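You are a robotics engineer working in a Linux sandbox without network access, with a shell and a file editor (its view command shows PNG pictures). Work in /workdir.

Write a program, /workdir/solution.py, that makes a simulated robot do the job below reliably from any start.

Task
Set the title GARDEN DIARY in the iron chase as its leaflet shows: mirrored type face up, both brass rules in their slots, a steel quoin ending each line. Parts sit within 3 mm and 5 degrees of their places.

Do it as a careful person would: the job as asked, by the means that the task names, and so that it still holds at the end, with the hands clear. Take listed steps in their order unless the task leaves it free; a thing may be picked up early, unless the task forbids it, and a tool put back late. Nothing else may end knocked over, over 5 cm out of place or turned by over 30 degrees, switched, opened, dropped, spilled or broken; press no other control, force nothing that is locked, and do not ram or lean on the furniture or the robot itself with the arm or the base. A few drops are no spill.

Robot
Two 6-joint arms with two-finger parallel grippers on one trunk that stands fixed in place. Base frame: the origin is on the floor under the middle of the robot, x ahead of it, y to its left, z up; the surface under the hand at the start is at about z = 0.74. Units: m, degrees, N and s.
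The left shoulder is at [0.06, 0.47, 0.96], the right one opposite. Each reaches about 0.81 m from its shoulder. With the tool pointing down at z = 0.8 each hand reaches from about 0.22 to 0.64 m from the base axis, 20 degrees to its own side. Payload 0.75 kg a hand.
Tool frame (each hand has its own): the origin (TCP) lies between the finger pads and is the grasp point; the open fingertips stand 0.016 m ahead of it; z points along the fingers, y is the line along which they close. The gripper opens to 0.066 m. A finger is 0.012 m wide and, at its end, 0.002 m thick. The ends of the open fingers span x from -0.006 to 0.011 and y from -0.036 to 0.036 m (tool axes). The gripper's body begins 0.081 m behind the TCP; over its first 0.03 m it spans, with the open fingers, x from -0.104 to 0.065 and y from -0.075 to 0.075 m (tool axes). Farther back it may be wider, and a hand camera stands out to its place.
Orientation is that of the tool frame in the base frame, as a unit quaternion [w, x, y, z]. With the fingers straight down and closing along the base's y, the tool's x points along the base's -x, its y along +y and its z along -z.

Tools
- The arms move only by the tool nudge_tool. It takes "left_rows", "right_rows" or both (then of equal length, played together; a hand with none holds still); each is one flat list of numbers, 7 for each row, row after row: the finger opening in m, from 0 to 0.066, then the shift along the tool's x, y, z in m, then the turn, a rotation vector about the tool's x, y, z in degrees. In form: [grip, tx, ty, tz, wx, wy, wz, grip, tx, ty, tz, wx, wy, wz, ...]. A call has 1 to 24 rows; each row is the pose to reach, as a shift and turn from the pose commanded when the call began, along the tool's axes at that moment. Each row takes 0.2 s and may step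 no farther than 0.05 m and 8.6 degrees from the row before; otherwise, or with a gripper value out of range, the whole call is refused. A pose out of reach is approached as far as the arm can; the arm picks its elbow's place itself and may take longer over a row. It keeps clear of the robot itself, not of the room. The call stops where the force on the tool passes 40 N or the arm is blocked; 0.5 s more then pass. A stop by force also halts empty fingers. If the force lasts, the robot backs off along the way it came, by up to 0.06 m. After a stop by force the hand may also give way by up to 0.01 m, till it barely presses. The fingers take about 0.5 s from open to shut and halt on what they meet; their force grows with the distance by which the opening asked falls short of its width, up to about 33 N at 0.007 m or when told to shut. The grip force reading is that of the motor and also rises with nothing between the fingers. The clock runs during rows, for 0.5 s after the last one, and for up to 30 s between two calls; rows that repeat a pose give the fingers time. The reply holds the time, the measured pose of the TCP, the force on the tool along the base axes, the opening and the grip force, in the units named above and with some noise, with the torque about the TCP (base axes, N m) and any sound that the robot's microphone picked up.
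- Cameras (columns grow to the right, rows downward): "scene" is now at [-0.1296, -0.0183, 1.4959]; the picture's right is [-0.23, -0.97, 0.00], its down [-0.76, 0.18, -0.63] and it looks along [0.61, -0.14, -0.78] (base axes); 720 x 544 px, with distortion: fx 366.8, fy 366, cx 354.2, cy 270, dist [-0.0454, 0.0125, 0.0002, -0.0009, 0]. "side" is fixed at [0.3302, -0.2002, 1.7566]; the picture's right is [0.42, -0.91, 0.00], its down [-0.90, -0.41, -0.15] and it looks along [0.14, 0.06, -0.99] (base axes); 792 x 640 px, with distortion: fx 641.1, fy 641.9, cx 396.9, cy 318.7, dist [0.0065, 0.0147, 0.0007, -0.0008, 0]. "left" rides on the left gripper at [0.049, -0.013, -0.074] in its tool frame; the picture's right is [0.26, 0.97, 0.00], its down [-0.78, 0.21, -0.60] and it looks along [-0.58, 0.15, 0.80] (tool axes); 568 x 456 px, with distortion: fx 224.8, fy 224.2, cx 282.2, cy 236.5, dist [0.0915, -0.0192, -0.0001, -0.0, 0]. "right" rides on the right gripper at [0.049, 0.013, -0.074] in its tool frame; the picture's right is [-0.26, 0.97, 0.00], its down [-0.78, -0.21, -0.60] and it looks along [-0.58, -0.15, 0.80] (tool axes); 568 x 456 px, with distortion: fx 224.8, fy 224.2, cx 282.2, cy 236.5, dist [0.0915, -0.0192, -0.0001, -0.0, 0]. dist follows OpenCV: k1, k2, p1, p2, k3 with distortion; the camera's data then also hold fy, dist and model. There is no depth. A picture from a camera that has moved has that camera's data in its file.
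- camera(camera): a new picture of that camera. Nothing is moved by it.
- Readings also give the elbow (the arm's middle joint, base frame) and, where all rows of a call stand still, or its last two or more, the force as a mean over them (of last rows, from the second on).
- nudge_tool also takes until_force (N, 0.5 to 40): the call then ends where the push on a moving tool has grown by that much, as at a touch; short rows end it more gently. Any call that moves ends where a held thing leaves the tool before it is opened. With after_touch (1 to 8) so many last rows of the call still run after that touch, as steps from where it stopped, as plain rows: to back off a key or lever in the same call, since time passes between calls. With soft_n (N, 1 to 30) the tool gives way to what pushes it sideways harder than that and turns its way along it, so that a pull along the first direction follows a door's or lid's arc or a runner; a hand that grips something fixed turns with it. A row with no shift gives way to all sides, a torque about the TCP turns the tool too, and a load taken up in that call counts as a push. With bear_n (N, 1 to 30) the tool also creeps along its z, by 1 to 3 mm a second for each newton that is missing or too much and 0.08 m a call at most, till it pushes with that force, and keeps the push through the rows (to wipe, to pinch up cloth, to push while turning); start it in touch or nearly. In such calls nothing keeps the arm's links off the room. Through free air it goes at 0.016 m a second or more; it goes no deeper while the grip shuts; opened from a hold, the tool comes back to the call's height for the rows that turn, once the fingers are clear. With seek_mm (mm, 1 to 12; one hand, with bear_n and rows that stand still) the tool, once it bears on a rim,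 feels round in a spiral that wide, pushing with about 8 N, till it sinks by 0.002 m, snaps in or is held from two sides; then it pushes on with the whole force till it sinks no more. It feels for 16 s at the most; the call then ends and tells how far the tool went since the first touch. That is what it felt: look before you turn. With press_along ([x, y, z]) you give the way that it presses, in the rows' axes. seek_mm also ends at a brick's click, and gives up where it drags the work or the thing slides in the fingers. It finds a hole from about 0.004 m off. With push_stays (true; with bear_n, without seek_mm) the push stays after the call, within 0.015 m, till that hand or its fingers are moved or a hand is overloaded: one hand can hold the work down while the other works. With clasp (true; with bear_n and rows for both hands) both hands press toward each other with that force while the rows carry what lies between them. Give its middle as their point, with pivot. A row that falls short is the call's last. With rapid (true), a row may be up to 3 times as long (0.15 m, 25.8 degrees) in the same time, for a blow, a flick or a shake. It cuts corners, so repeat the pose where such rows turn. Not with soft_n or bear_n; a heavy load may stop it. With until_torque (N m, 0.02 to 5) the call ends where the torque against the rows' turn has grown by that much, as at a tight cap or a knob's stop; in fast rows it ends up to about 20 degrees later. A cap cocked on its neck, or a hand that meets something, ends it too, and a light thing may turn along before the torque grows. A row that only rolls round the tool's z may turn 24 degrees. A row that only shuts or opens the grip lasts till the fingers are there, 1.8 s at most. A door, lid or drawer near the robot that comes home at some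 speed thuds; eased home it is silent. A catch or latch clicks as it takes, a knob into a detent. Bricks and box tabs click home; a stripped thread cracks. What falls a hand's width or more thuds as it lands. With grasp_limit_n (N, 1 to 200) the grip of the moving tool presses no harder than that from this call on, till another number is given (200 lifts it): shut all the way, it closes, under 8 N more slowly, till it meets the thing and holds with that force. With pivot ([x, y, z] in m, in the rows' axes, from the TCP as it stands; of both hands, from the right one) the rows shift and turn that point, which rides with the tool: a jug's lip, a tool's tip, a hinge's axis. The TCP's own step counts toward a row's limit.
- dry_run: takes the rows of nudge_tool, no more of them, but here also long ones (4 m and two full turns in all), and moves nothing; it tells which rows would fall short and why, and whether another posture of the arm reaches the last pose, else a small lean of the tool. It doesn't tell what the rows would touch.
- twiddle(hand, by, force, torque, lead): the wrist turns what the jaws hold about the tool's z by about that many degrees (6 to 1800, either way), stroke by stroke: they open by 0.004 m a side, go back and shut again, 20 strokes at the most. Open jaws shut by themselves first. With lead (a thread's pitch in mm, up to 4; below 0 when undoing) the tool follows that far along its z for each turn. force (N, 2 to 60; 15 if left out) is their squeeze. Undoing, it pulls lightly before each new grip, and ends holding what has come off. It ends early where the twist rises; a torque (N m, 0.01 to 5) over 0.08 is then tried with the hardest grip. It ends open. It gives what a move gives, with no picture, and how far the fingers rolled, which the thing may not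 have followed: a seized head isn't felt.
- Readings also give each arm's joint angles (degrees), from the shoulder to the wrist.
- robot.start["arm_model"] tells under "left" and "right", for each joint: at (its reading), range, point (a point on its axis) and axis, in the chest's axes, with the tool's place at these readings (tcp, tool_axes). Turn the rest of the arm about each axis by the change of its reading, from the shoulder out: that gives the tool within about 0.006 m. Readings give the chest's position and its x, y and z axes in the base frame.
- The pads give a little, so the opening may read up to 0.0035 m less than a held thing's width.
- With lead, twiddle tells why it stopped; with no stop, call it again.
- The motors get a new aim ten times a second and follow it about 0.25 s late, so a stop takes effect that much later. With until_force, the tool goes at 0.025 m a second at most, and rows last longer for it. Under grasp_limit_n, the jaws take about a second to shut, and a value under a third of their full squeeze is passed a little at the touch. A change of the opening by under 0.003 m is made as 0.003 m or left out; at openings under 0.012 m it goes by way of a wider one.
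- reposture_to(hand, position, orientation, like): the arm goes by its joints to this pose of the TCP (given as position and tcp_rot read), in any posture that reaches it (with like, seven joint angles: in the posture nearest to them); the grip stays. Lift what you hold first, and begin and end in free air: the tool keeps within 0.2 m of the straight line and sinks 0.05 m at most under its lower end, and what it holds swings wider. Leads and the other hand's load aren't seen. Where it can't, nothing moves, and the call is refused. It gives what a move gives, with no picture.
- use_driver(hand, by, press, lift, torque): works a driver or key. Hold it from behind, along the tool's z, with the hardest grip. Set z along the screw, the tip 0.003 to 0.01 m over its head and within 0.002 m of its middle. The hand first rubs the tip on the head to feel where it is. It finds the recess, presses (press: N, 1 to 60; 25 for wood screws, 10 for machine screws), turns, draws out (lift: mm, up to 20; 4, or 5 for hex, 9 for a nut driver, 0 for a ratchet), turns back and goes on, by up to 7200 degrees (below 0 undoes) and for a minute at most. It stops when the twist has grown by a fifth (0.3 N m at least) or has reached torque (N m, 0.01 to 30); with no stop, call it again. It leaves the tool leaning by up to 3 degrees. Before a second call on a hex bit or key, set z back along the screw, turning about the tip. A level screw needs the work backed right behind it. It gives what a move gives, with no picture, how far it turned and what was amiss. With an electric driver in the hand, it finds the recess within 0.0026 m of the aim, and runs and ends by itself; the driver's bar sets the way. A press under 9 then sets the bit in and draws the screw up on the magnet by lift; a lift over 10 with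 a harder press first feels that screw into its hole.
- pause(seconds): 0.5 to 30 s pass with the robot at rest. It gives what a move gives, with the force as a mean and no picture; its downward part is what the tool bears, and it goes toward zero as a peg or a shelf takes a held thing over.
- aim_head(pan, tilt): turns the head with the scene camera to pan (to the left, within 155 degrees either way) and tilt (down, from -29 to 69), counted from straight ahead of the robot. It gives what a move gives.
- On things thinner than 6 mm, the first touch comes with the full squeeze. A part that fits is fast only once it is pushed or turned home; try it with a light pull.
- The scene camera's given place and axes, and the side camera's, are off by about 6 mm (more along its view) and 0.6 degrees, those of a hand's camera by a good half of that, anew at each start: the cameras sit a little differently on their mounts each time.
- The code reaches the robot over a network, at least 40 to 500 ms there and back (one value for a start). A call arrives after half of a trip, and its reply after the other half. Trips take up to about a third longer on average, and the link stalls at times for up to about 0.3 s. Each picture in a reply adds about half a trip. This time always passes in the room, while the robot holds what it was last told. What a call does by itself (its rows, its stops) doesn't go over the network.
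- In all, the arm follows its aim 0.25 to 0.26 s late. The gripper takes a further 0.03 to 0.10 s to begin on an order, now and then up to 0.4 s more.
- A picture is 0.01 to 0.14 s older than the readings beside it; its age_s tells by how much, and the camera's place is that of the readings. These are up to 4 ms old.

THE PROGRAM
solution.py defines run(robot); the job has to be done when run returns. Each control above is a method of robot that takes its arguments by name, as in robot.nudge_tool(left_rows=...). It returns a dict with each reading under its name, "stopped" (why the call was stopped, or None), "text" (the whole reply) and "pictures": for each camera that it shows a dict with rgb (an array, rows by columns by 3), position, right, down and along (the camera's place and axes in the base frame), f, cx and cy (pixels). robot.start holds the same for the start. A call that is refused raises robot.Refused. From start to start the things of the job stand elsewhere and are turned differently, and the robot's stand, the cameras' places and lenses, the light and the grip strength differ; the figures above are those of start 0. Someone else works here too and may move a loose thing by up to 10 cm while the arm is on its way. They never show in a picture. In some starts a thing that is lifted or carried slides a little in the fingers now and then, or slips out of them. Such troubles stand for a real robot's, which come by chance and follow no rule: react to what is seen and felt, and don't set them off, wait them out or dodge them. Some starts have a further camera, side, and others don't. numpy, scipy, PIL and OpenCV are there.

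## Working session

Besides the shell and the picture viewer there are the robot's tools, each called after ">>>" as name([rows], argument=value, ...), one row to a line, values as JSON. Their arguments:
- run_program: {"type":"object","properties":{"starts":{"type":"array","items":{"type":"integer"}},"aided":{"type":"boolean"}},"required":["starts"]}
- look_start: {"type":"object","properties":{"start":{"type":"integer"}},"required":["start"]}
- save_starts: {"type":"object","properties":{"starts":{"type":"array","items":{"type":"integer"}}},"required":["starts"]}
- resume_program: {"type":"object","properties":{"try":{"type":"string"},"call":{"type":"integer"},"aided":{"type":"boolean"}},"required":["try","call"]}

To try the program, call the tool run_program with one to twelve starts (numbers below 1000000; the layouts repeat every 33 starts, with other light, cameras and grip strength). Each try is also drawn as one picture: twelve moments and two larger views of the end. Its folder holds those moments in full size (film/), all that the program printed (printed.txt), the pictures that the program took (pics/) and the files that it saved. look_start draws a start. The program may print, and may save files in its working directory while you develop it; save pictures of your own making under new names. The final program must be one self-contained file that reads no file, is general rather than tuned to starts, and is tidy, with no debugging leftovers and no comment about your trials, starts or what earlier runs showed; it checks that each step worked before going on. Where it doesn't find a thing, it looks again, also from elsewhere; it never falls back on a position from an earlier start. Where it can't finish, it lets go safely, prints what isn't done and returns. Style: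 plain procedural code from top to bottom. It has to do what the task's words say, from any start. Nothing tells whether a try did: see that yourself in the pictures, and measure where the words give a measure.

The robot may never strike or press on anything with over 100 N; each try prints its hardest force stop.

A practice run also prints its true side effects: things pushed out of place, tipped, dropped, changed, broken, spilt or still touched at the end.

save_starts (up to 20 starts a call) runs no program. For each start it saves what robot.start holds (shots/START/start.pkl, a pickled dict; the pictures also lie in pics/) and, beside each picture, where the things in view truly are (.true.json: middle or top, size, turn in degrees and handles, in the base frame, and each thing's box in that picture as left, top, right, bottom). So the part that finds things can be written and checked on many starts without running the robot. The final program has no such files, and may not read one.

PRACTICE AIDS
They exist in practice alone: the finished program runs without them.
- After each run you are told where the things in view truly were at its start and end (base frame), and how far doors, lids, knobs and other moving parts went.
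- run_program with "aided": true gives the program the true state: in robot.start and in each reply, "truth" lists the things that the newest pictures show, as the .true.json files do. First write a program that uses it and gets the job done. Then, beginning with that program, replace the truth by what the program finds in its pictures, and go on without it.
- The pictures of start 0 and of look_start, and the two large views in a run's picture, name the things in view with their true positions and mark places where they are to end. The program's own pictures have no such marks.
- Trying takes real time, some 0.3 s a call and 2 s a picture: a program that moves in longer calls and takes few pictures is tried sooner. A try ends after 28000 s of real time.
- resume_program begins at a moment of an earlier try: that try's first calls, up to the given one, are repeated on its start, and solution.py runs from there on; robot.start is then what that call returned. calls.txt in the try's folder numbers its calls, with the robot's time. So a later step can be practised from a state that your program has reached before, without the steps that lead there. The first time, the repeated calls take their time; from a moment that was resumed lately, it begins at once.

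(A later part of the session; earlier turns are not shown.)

View /workdir/tmp/a.png

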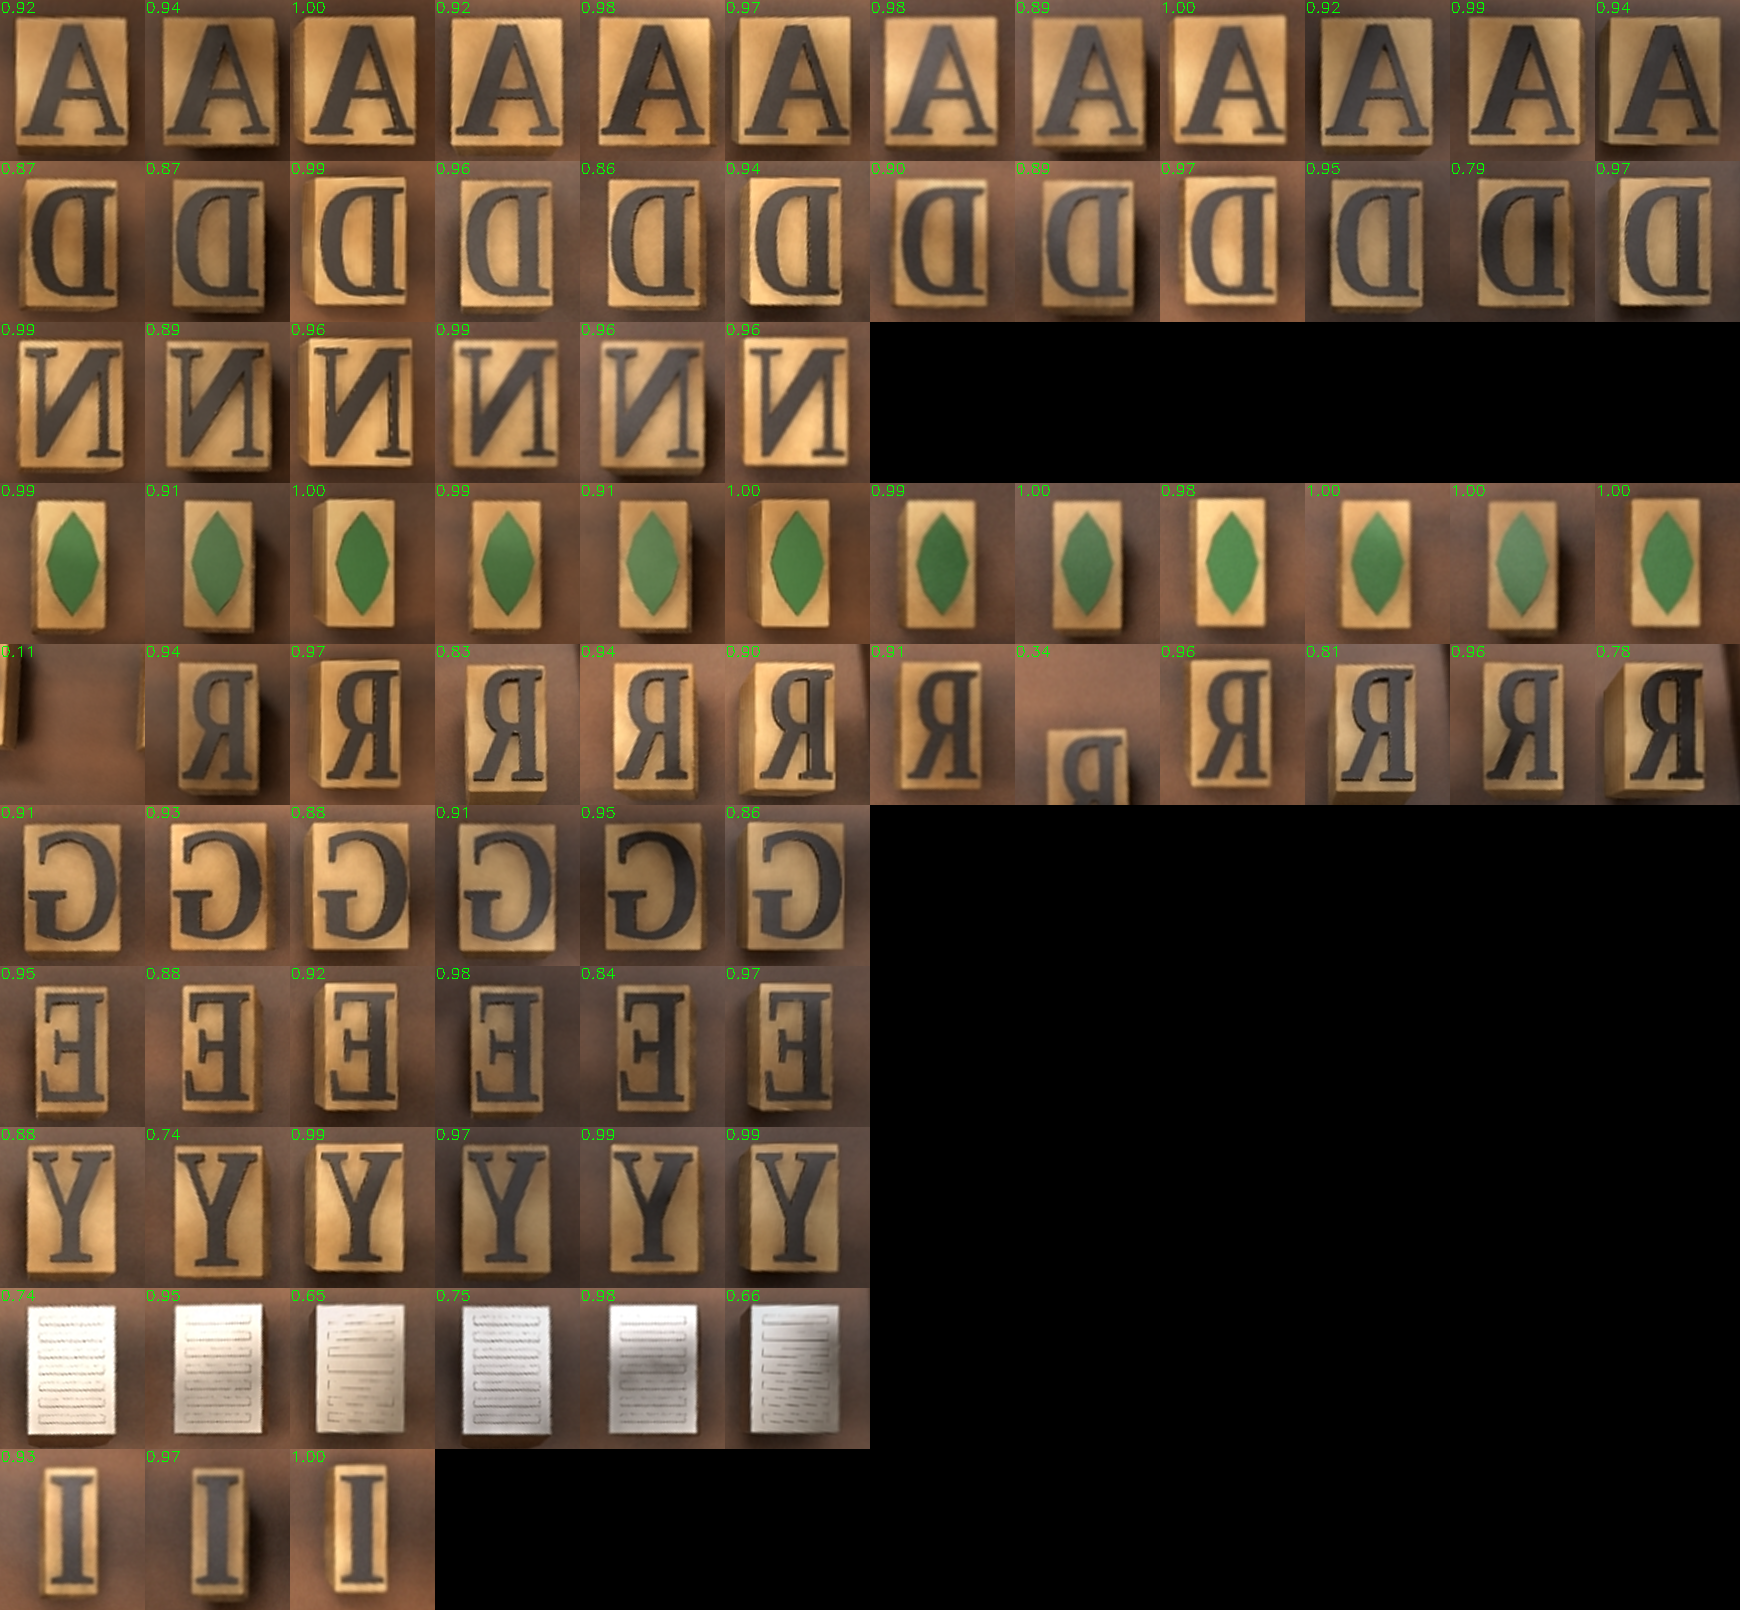

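```bash
cd /workdir && ls dev tmp runs && cat dev/kin.py
```

```text
dev:
__pycache__
fit.py
kin.py
vis.py

runs:
002_start1
004_start9
005_start9
006_start9
007_start9
008_start30
008_start8

tmp:
a.png
an1.py
an2.py
an3.py
an4.py
an5.py
an6.py
an7.py
an8.py
ch.pkl
ch2.pkl
d16.png
d21.png
d3.png
d41.png
gl1.pkl
gl1.py
kd.pkl
layouts.py
sheet.py
import numpy as np
from scipy.spatial.transform import Rotation as Rot
J6=[0,1,3,4,5,6]
def quat(q): return Rot.from_quat([q[1],q[2],q[3],q[0]]).as_matrix()
def toquat(R):
    q=Rot.from_matrix(R).as_quat(); return [float(q[3]),float(q[0]),float(q[1]),float(q[2])]
DOWN=np.diag([-1.,1.,-1.])
def rot(v):
    v=np.asarray(v,float); a=np.linalg.norm(v)
    if a<1e-12: return np.eye(3)
    k=v/a; K=np.array([[0,-k[2],k[1]],[k[2],0,-k[0]],[-k[1],k[0],0]])
    return np.eye(3)+np.sin(a)*K+(1-np.cos(a))*K@K
def rvec(R): return Rot.from_matrix(R).as_rotvec()
def Rz(a): return rot([0,0,np.radians(a)])
def Ry(a): return rot([0,np.radians(a),0])
def Rx(a): return rot([np.radians(a),0,0])
def pose(R,p):
    T=np.eye(4);T[:3,:3]=R;T[:3,3]=p;return T
def inv(T): return pose(T[:3,:3].T,-T[:3,:3].T@T[:3,3])
def ortho(R):
    u,_,v=np.linalg.svd(R);return u@v
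class Chain:
    def __init__(s,start,h):
        m=start['arm_model'][h]
        c=np.array(start['chest position']).round(3)
        s.q0=np.radians(np.array(m['at'])[J6]); s.pt=np.array(m['point'])[J6]+c
        a=np.array(m['axis'])[J6]; s.ax=a/np.linalg.norm(a,axis=1)[:,None]
        s.T0=pose(ortho(np.array(m['tool_axes']).T),np.array(m['tcp'])+c)
        s.lim=np.radians(np.array(m['range'])[J6])
    def fk(s,q,jac=False):
        T=np.eye(4);ax=[];pt=[]
        for i in range(6):
            ax.append(T[:3,:3]@s.ax[i]);pt.append(T[:3,:3]@s.pt[i]+T[:3,3])
            R=rot(s.ax[i]*(q[i]-s.q0[i]));T=T@pose(R,s.pt[i]-R@s.pt[i])
        T=T@s.T0
        if not jac: return T
        ax=np.array(ax);pt=np.array(pt)
        return T,np.vstack([np.cross(ax,T[:3,3]-pt).T,ax.T]),ax,pt
    def ik(s,T,q):
        q=np.array(q,float)
        for i in range(60):
            F,J,_,_=s.fk(q,True)
            e=np.r_[T[:3,3]-F[:3,3],rvec(T[:3,:3]@F[:3,:3].T)]
            if np.abs(e).max()<1e-7: break
            d=np.linalg.solve(J.T@J+1e-7*np.eye(6),J.T@e)
            q+=d*min(1,0.3/np.abs(d).max())
        return q
def readq(r,h): return np.radians(np.array(r[h+'_joint angles'])[J6])
def readT(r,h): return pose(quat(r[h+'_tcp_rot']),r[h+'_position'])
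def camT(p): return pose(ortho(np.array([p['right'],p['down'],p['along']]).T),p['position'])
class Dev:
    def __init__(s,robot):
        s.r=robot; s.ch={h:Chain(robot.start,h) for h in('left','right')}
        s.cmd={h:readT(robot.start,h) for h in s.ch}; s.last=robot.start; s.log=[]; s.g={h:0.066 for h in s.ch}
    def repos(s,h,T):
        s.last=s.r.reposture_to(hand=h,position=[float(x) for x in T[:3,3]],orientation=toquat(T[:3,:3]),like=s.last[h+'_joint angles'])
        s.cmd[h]=T.copy(); s.rec(h,'repos'); return s.last
    def rec(s,h,tag):
        s.log.append(dict(tag=tag,h=h,cmd=s.cmd[h].copy(),g=s.g[h],r={k:v for k,v in s.last.items() if k not in('pictures','text')}))
    def move(s,h,T,g=None,step=0.04,hold=0,tag='move',**kw):
        if g is not None: s.g[h]=g
        D=inv(s.cmd[h])@T; d=D[:3,3]; w=np.degrees(rvec(D[:3,:3]))
        n=int(max(np.linalg.norm(d)/step,np.linalg.norm(w)/8))+1
        if n+hold>24:
            s.move(h,s.cmd[h]@pose(rot(np.radians(w)/2),d/2),step=step); return s.move(h,T,step=step,hold=hold,tag=tag,**kw)
        rows=[]
        for i in list(range(1,n+1))+[n]*hold: rows+=[s.g[h],*(d*i/n),*(w*i/n)]
        s.last=s.r.nudge_tool(**{h+'_rows':[float(x) for x in rows]},**kw)
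        if s.last['stopped']: print('STOPPED',s.last['stopped'])
        s.cmd[h]=readT(s.last,h) if s.last['stopped'] and 'now the measured' in s.last['stopped'] else T.copy()
        s.rec(h,tag); return s.last
    def shot(s,c,tag=''):
        r=s.r.camera(camera=c); p=r['pictures'][c]
        s.log[-1].setdefault('pics',[]).append(dict(p,cam=c,tag=tag,truth=r.get('truth'))); return p
    def save(s):
        import pickle
        pickle.dump(dict(start=s.r.start,log=s.log),open('log.pkl','wb'))
OFF9=np.radians([0.51,0.41,-0.44,-1.55,2.13,2.44])
LO=np.radians([-.2,.35,-.5,-.2,-.2,-.25]);HI=np.radians([.2,2.3,.6,.2,.2,.4])
def qnow(D,h): return D.ch[h].ik(readT(D.last,h),readq(D.last,h))
def true(D,h,off=OFF9): return D.ch[h].fk(qnow(D,h)+off)
def goto(D,h,T,off=OFF9,**kw):
    C=D.ch[h];q=qnow(D,h);qt=C.ik(T,q+off)-off;d=qt-q
    e=np.where(d>0,LO,HI);keep=np.abs(d)<np.radians(.08)
    e[keep]=(q-C.ik(D.cmd[h],q))[keep]
    D.move(h,C.fk(qt-e),**kw);N=true(D,h,off)
    print(kw.get('tag',''),'err mm',((N[:3,3]-T[:3,3])*1000).round(1),'deg',np.degrees(rvec(N[:3,:3]@T[:3,:3].T)).round(1),D.last[h+'_force'],D.last[h+'_finger_gap'],D.last[h+'_gripper_force'])
```

```bash
cd /workdir && cat dev/vis.py dev/fit.py tmp/gl1.py tmp/sheet.py solution.py
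```

```text
from kin import *
import cv2
from scipy.ndimage import map_coordinates
def project(p,X):
    z=np.maximum(X[...,2],1e-4); x=X[...,0]/z;y=X[...,1]/z
    k1,k2,p1,p2,k3=p['dist']; r2=np.minimum(x*x+y*y,3.5); s=1+r2*(k1+r2*(k2+r2*k3))
    return np.stack([p['f']*(x*s+2*p1*x*y+p2*(r2+2*x*x))+p['cx'],p['fy']*(y*s+p1*(r2+2*y*y)+2*p2*x*y)+p['cy']],-1)
def rays(p,uv):
    K=np.array([[p['f'],0,p['cx']],[0,p['fy'],p['cy']],[0,0,1]])
    n=cv2.undistortPointsIter(np.array(uv,float).reshape(-1,1,2),K,np.array(p['dist'],float),None,None,(3,50,1e-9)).reshape(-1,2)
    return np.c_[n,np.ones(len(n))]
def app(T,X): return np.asarray(X)@T[:3,:3].T+T[:3,3]
def rectify(p,Tco,xr,yr,z,res,interp=cv2.INTER_CUBIC):
    xs=np.arange(xr[0],xr[1]+res/2,res);ys=np.arange(yr[1],yr[0]-res/2,-res)
    X,Y=np.meshgrid(xs,ys);uv=project(p,app(Tco,np.stack([X,Y,np.full_like(X,z)],-1))).astype(np.float32)
    return cv2.remap(p['rgb'],uv[...,0],uv[...,1],interp)
def bump(T,d): return T@pose(rot(d[3:]),d[:3])
from vis import *
TABLE=(195,150,90); IRON=((75,72,68),(26,25,23)); WOOD=((130,82,52),(50,28,14)); BED=((185,178,160),(40,40,40))
def box(lo,hi,col): return dict(T=pose(np.eye(3),(np.array(lo)+hi)/2),h=(np.array(hi)-lo)/2,col=col)
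G0=dict(U=.096,V=.080,u=.083,v=.067,a=.011,b=.0445,c=.058,e=.0758,H=.016,s=.014,f=.003)
def chase_boxes(g):
    B=[box([-g['u'],-g['v'],0],[g['u'],g['v'],g['f']],BED),box([-g['u'],-g['a'],0],[g['u'],g['a'],g['s']],WOOD)]
    for s in(1,-1):
        def sb(x0,x1,y0,y1,z,col): B.append(box([min(x0,x1),min(y0,y1),0],[max(x0,x1),max(y0,y1),z],col))
        sb(s*g['u'],s*g['U'],-g['V'],g['V'],g['H'],IRON)
        sb(-g['u'],g['u'],s*g['v'],s*g['V'],g['H'],IRON)
        sb(-g['u'],g['u'],s*g['b'],s*g['c'],g['s'],WOOD)
        for t in(1,-1): sb(t*g['e'],t*g['u'],s*g['c'],s*g['v'],g['s'],WOOD)
    return B
def cast(o,d,B,back=TABLE):
    best=np.full(len(d),np.inf);col=np.tile(np.array(back,float),(len(d),1));who=np.full(len(d),-1)
    for i,b in enumerate(B):
        R=b['T'][:3,:3];oo=(o-b['T'][:3,3])@R;dd=d@R;dd[np.abs(dd)<1e-9]=1e-9
        t1=(-b['h']-oo)/dd;t2=(b['h']-oo)/dd;tn=np.minimum(t1,t2);t=tn.max(1)
        hit=(t<np.maximum(t1,t2).min(1))&(t>0)&(t<best)
        best[hit]=t[hit];who[hit]=i;col[hit]=np.array(b['col'],float)[(tn[hit].argmax(1)!=2).astype(int)]
    return best,col,who
def box_edges(B,sp):
    P=[];D=[];I=[]
    for i,b in enumerate(B):
        for ax in range(3):
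            n=max(1,int(2*b['h'][ax]/sp));o=[k for k in range(3) if k!=ax]
            for s in(-1,1):
                for t in(-1,1):
                    x=np.zeros((n,3));x[:,ax]=(np.arange(n)+.5)/n*2-1;x[:,o[0]]=s;x[:,o[1]]=t
                    P.append(app(b['T'],x*b['h']));D.append(np.tile(b['T'][:3,ax],(n,1)));I+=[i]*n
    return np.vstack(P),np.vstack(D),np.array(I)
def finger_mask(p):
    g=cv2.GaussianBlur(p['rgb'],(0,0),2).max(2)
    m=np.zeros(g.shape,np.uint8)
    cv2.fillPoly(m,[np.array([[0,290],[205,190],[220,220],[150,456],[0,456]]),np.array([[338,155],[568,150],[568,456],[490,456],[338,185]])],1)
    return m>0
def measure(p,T,B,E,W,mask,half=3.0):
    """T: camera<-model. returns indices, uv of found edge, normals, quality"""
    P,D,I=E;X=app(T,P);uv=project(p,X);tg=project(p,app(T,P+D*1e-4))-uv
    tg/=np.linalg.norm(tg,axis=1,keepdims=True)+1e-12;n=np.c_[-tg[:,1],tg[:,0]]
    Hh,Ww=mask.shape;m=W+half+2
    ok=(X[:,2]>.02)&(uv[:,0]>m)&(uv[:,0]<Ww-m)&(uv[:,1]>m)&(uv[:,1]<Hh-m)&((X[:,0]**2+X[:,1]**2)<3*X[:,2]**2)
    k=np.flatnonzero(ok)
    for s in(-half-1,0,half+1):
        q=(uv[k]+s*n[k]).round().astype(int);k=k[~mask[q[:,1],q[:,0]]]
    Ti=inv(T);o=Ti[:3,3]
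    t,_,_=cast(o,P[k]-o,B);k=k[t>0.997]
    s=np.arange(-half-2,half+2.01,.25)+1e-3
    r=rays(p,(uv[k,None]+s[None,:,None]*n[k,None]).reshape(-1,2))@Ti[:3,:3].T
    _,col,_=cast(o,r,B);col=col.reshape(len(k),len(s),3)
    mid=len(s)//2;good=np.abs(col[:,mid+1]-col[:,mid-1]).max(1)>20
    k=k[good];col=col[good]
    from scipy.ndimage import gaussian_filter1d
    pred=np.sqrt(gaussian_filter1d(col**2,4.0,axis=1))[:,8:-8:2]
    s2=np.arange(-half-W,half+W+.01,.5)
    im=p['rgb'].astype(np.float32);prof=0
    for a in(-1.5,0,1.5):
        q=(uv[k,None]+s2[None,:,None]*n[k,None]+a*tg[k,None]).astype(np.float32)
        prof=prof+cv2.remap(im,q[...,0],q[...,1],cv2.INTER_LINEAR)/3
    win=np.lib.stride_tricks.sliding_window_view(prof,pred.shape[1],axis=1)
    win=win-win.mean(3,keepdims=True);pr=(pred-pred.mean(1,keepdims=True)).transpose(0,2,1)
    nw=np.sqrt((win**2).sum((2,3)));npr=np.sqrt((pr**2).sum((1,2)))
    sc=np.einsum('kscw,kcw->ks',win,pr)/(npr[:,None]*np.sqrt(nw**2+(0.15*npr[:,None])**2)+1e-6)
    j=sc[:,1:-1].argmax(1)+1;a=np.arange(len(k));y0,y1,y2=sc[a,j-1],sc[a,j],sc[a,j+1]
    good=(y1>.75)&(y1>=y0)&(y1>=y2)
    off=(j+np.clip(.5*(y0-y2)/np.minimum(y0-2*y1+y2,-1e-9),-1,1))*.5-W
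    return k[good],(uv[k]+off[:,None]*n[k])[good],n[k][good],len(k)
def solve(p,T,P,uv,n,T0=None,prior=None,sig=.5):
    for it in range(6):
        f=lambda T:((project(p,app(T,P))-uv)*n).sum(1)
        r=f(T);J=np.stack([(f(bump(T,d))-r)/1e-5 for d in np.eye(6)*1e-5],1)
        sg=max(sig,1.5*np.median(np.abs(r)));w=1/(1+(r/sg)**2)**2/sg**2
        A=J.T@(J*w[:,None]);b=J.T@(w*r)
        if T0 is not None:
            Dd=inv(T0)@T;e=np.r_[Dd[:3,3],rvec(Dd[:3,:3])];A=A+np.diag(1/np.array(prior)**2);b=b+e/np.array(prior)**2
        T=bump(T,-np.linalg.solve(A,b))
    return T,f(T),A
def fit(p,T,B,mask,Ws=(16,8,4,2,2),sp=.005,prior=(.05,)*3+(.1,)*3):
    E=box_edges(B,sp);T0=T
    for W in Ws:
        k,uv,n,N=measure(p,T,B,E,W,mask)
        T,r,A=solve(p,T,E[0][k],uv,n,T0,prior)
    return T,dict(k=k,uv=uv,n=n,r=r,N=N,E=E,A=A)
def draw(p,inf,f=2):
    im=cv2.resize(p['rgb'][:,:,::-1],None,fx=f,fy=f,interpolation=cv2.INTER_CUBIC)
    for u,r in zip(inf['uv'],inf['r']): cv2.circle(im,tuple(((u+.5)*f-.5).round().astype(int)),1,(0,255,0) if abs(r)<.5 else (0,0,255),-1)
    return im
import sys; sys.path.insert(0,'/workdir/dev')
from fit import *; import pickle
np.set_printoptions(precision=2,suppress=True,linewidth=200)
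TRAY=(105,68,45);TYPE=((200,160,95),(115,85,42))
import fit as F
def mask_for(p,h):
    m=finger_mask(p); return m if h=='right' else m[:,::-1].copy()
W={'g':24,'a':28,'r':20,'d':23,'e':18,'n':26,'i':13,'y':22,'leaf':17,'quoin':22}
oc=F.cast
F.cast=lambda o,d,B:oc(o,d,B,TRAY)
out=[];rows={}
for run in('008_start30','008_start8'):
    L=pickle.load(open(f'runs/{run}/log.pkl','rb'));th=L['log'][1]['pics'][0]['truth']
    for i,e in enumerate(L['log']):
        if 'type' not in e['tag'] and 'leaf' not in e['tag'] and 'quoin' not in e['tag']: continue
        p=e['pics'][0];k=e['tag'].split()[1] if 'type' in e['tag'] else ('leaf' if 'leaf' in e['tag'] else 'quoin')
        ts=[t for t in p['truth'] if t['name']==e['tag']]
        if not ts: continue
        t=min(ts,key=lambda t:np.linalg.norm(np.array(t['centre'][:2])-e['cmd'][:2,3]))
        if np.linalg.norm(np.array(t['centre'][:2])-e['cmd'][:2,3])>.04: continue
        w=W[k]/1000;T0=inv(camT(p))@pose(Rz(t['yaw']),[*t['centre'][:2],.744])
        im=rectify(p,T0,(-.05,.05),(-.05,.05),.021,.001).astype(np.float32)
        if k=='quoin':
            f=-(im[...,0]-im[...,2])/(im[...,0]+im[...,2]+40)*(im.max(2)>70)-(im.max(2)<=70)*.3;tp=np.pad(np.ones((32,22),np.float32),4)
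        else:
            f=cv2.morphologyEx(im[...,0],cv2.MORPH_CLOSE,np.ones((11,11)));tp=np.pad(np.ones((32,W[k]),np.float32),4)
        r=cv2.matchTemplate(f.astype(np.float32),tp,cv2.TM_CCOEFF_NORMED);_,_,_,(x,y)=cv2.minMaxLoc(r)
        T0=T0@pose(np.eye(3),[(x+(tp.shape[1]-1)/2-50)/1000,(50-y-(tp.shape[0]-1)/2)/1000,0])
        B=[box([-w/2,-.016,0],[w/2,.016,.021],TYPE if k!='quoin' else((170,170,170),(50,45,40)))]
        try:T,inf=fit(p,T0,B,mask_for(p,e['h']),Ws=(8,5,3,2),sp=.0015,prior=(.01,)*3+(.04,)*3)
        except Exception as ex: continue
        s=(np.abs(inf['r'])<.7).sum()/inf['N'];out.append(dict(run=run,i=i,k=k,T=T,s=s,h=e['h']))
        rows.setdefault(k,[]).append(cv2.putText(rectify(p,T,(-.018,.018),(-.02,.02),.023,.00025),'%.2f'%s,(0,12),0,.5,(0,255,0)))
pickle.dump(out,open('tmp/gl1.pkl','wb'))
cv2.imwrite('tmp/a.png',np.vstack([np.hstack((v+[v[0]*0]*12)[:12]) for v in rows.values()])[:,:,::-1])
import sys; sys.path.insert(0,'/workdir/dev')
from kin import *; import pickle,cv2
def sheet(L,idx,name='tmp/a.png',cols=3,f=1.0,gam=1.0):
    ims=[cv2.resize(L['log'][i]['pics'][0]['rgb'][:,:,::-1],None,fx=f,fy=f,interpolation=cv2.INTER_CUBIC) for i in idx]
    ims=[(255*(im/255.)**gam).astype(np.uint8) for im in ims]
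    for i,im in zip(idx,ims): cv2.putText(im,str(i)+' '+L['log'][i]['tag'],(5,20),0,.6,(0,255,0),2)
    while len(ims)%cols: ims.append(ims[0]*0)
    cv2.imwrite(name,np.vstack([np.hstack(ims[k:k+cols]) for k in range(0,len(ims),cols)]))
if __name__=='__main__':
    L=pickle.load(open(sys.argv[1]+'/log.pkl','rb'))
    sheet(L,eval(sys.argv[2]),**(eval(sys.argv[3]) if len(sys.argv)>3 else {}))
import sys; sys.path.insert(0,'/workdir/dev')
from kin import *
def run(robot):
    D=Dev(robot); things=robot.start['truth']
    D.repos('left',pose(DOWN,[0.30,0.45,1.0]))
    D.repos('right',pose(DOWN,[0.30,-0.50,1.0]))
    robot.aim_head(pan=-12,tilt=50); D.shot('scene')
    things=D.log[-1]['pics'][0]['truth']
    c=[t for t in things if t['name']=='iron chase'][0]['centre']
    for h,sh in(('right',[.06,-.47]),('left',[.06,.47])):
        for t in things:
            p=np.array(t['centre'])
            if t['name']=='iron chase' or (p[1]>c[1])!=(h=='left'): continue
            d=p[:2]-sh;az=np.degrees(np.arctan2(d[1],d[0]));r=np.linalg.norm(d)
            for yaw,z in((az,.83),(az+70,.83),(az-70,.83)):
                R=Rz(yaw);pos=p+R@[.025,0,0];pos[2]=z
                tilt=np.degrees(np.arcsin(np.clip((np.linalg.norm(pos[:2]-sh)-.56)/.2,0,.5)))
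                D.move(h,pose(Rz(az)@Ry(-tilt)@Rz(-az)@R@DOWN,pos),tag=t['name']);D.shot(h)
        s=1 if h=='left' else -1
        D.move(h,pose(DOWN,[0.40,s*.3,0.95]))
        for g in [0.066,0.055,0.044,0.032,0.02,0.008]:
            D.move(h,pose(Ry(25)@DOWN,[0.36,-.15 if s<0 else 0.0,0.88]),g=g,hold=4,tag=f'gap {g}'); D.shot(h)
        D.move(h,pose(DOWN,[0.30,s*.47,1.0]),g=.066)
    D.save()
```

View /workdir/start0/pics/000_scene.png

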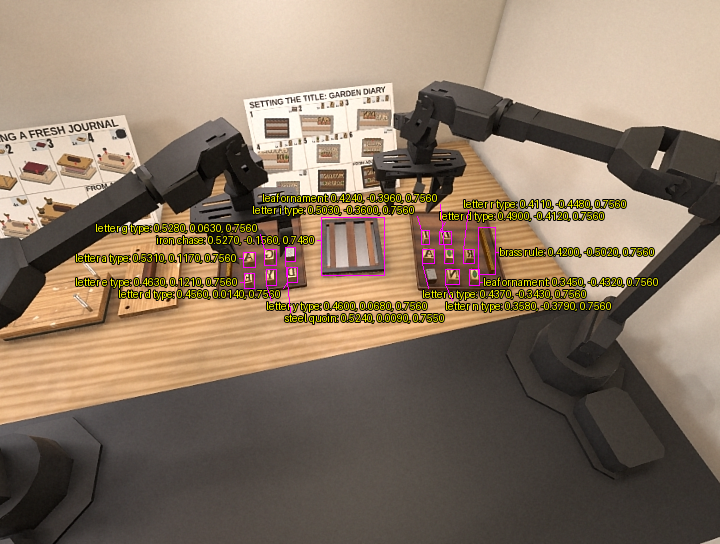

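View /workdir/tmp/a.png

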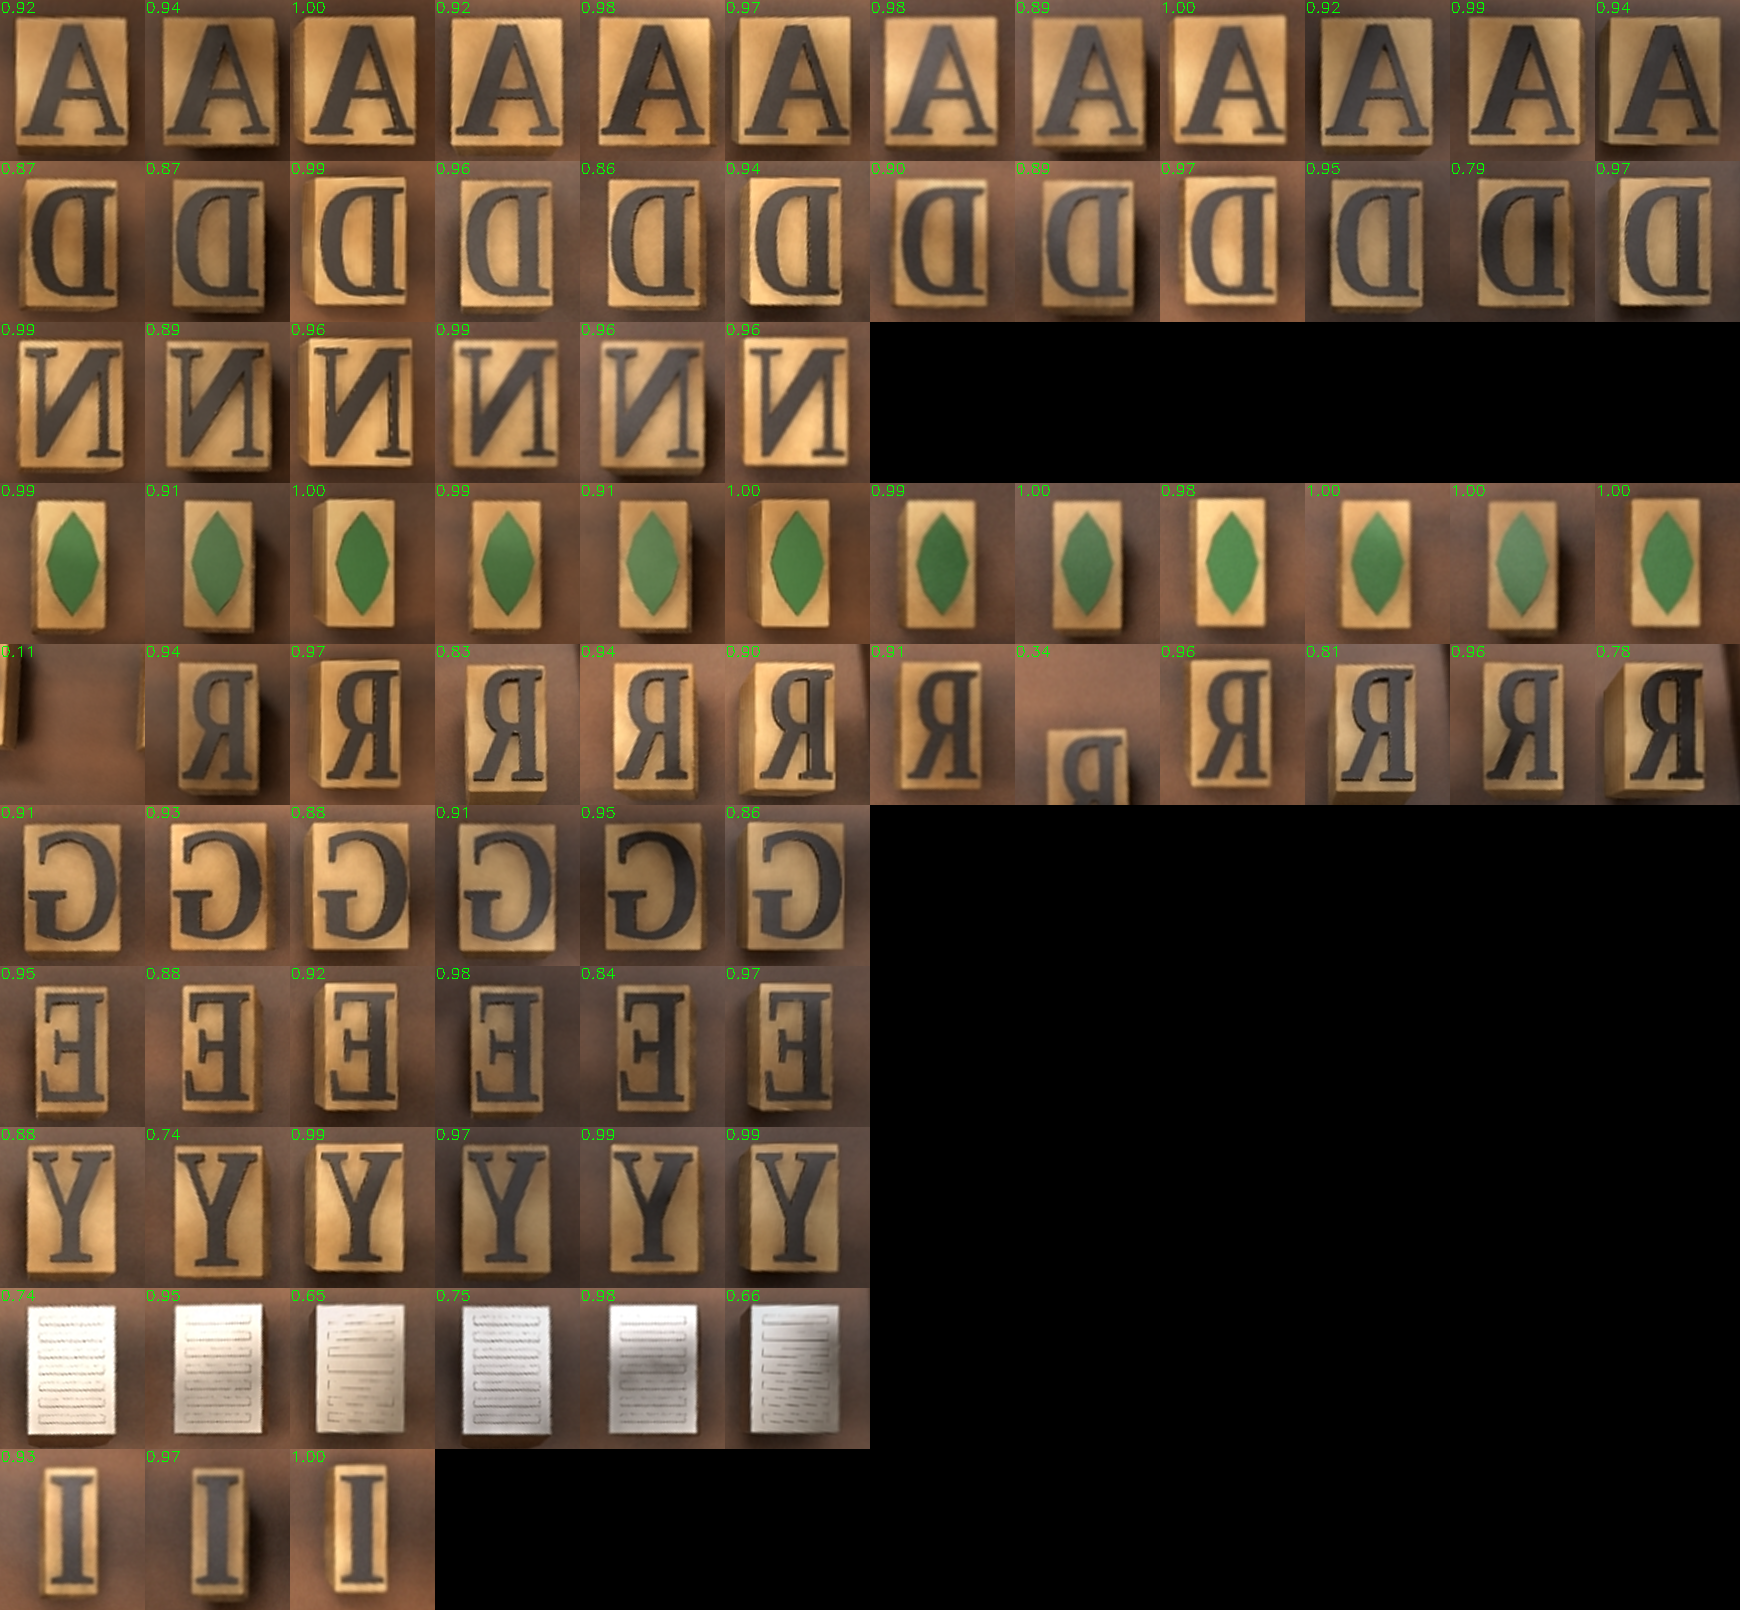

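```bash
cd /workdir && cat > tmp/f1.py <<'E'
import sys; sys.path.insert(0,'/workdir/dev')
from fit import *; import pickle
for run in('008_start30','008_start8'):
    L=pickle.load(open(f'runs/{run}/log.pkl','rb'))
    print([(i,e['h'],e['tag'],e['r'][e['h']+'_finger_gap']) for i,e in enumerate(L['log']) if 'gap' in e['tag']])
L=pickle.load(open(f'runs/008_start30/log.pkl','rb'))
idx=[i for i,e in enumerate(L['log']) if 'gap' in e['tag'] and e['h']=='right']
ims=[]
for i in (idx[0],idx[2],idx[3],idx[5]):
    im=L['log'][i]['pics'][0]['rgb'][:,:,::-1]
    im=(255*(im/255.)**.5).astype(np.uint8)
    ims.append(cv2.resize(im,None,fx=1.6,fy=1.6,interpolation=cv2.INTER_CUBIC))
cv2.imwrite('tmp/a.png',np.vstack([np.hstack(ims[:2]),np.hstack(ims[2:])]))
E
python tmp/f1.py
```

```text
[(27, 'right', 'gap 0.066', 0.0661), (28, 'right', 'gap 0.055', 0.0549), (29, 'right', 'gap 0.044', 0.0441), (30, 'right', 'gap 0.032', 0.0318), (31, 'right', 'gap 0.02', 0.0199), (32, 'right', 'gap 0.008', 0.008), (56, 'left', 'gap 0.066', 0.0661), (57, 'left', 'gap 0.055', 0.0549), (58, 'left', 'gap 0.044', 0.0441), (59, 'left', 'gap 0.032', 0.0318), (60, 'left', 'gap 0.02', 0.0199), (61, 'left', 'gap 0.008', 0.008)]
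[(27, 'right', 'gap 0.066', 0.066), (28, 'right', 'gap 0.055', 0.055), (29, 'right', 'gap 0.044', 0.044), (30, 'right', 'gap 0.032', 0.032), (31, 'right', 'gap 0.02', 0.02), (32, 'right', 'gap 0.008', 0.008), (56, 'left', 'gap 0.066', 0.066), (57, 'left', 'gap 0.055', 0.055), (58, 'left', 'gap 0.044', 0.044), (59, 'left', 'gap 0.032', 0.032), (60, 'left', 'gap 0.02', 0.02), (61, 'left', 'gap 0.008', 0.008)]
```

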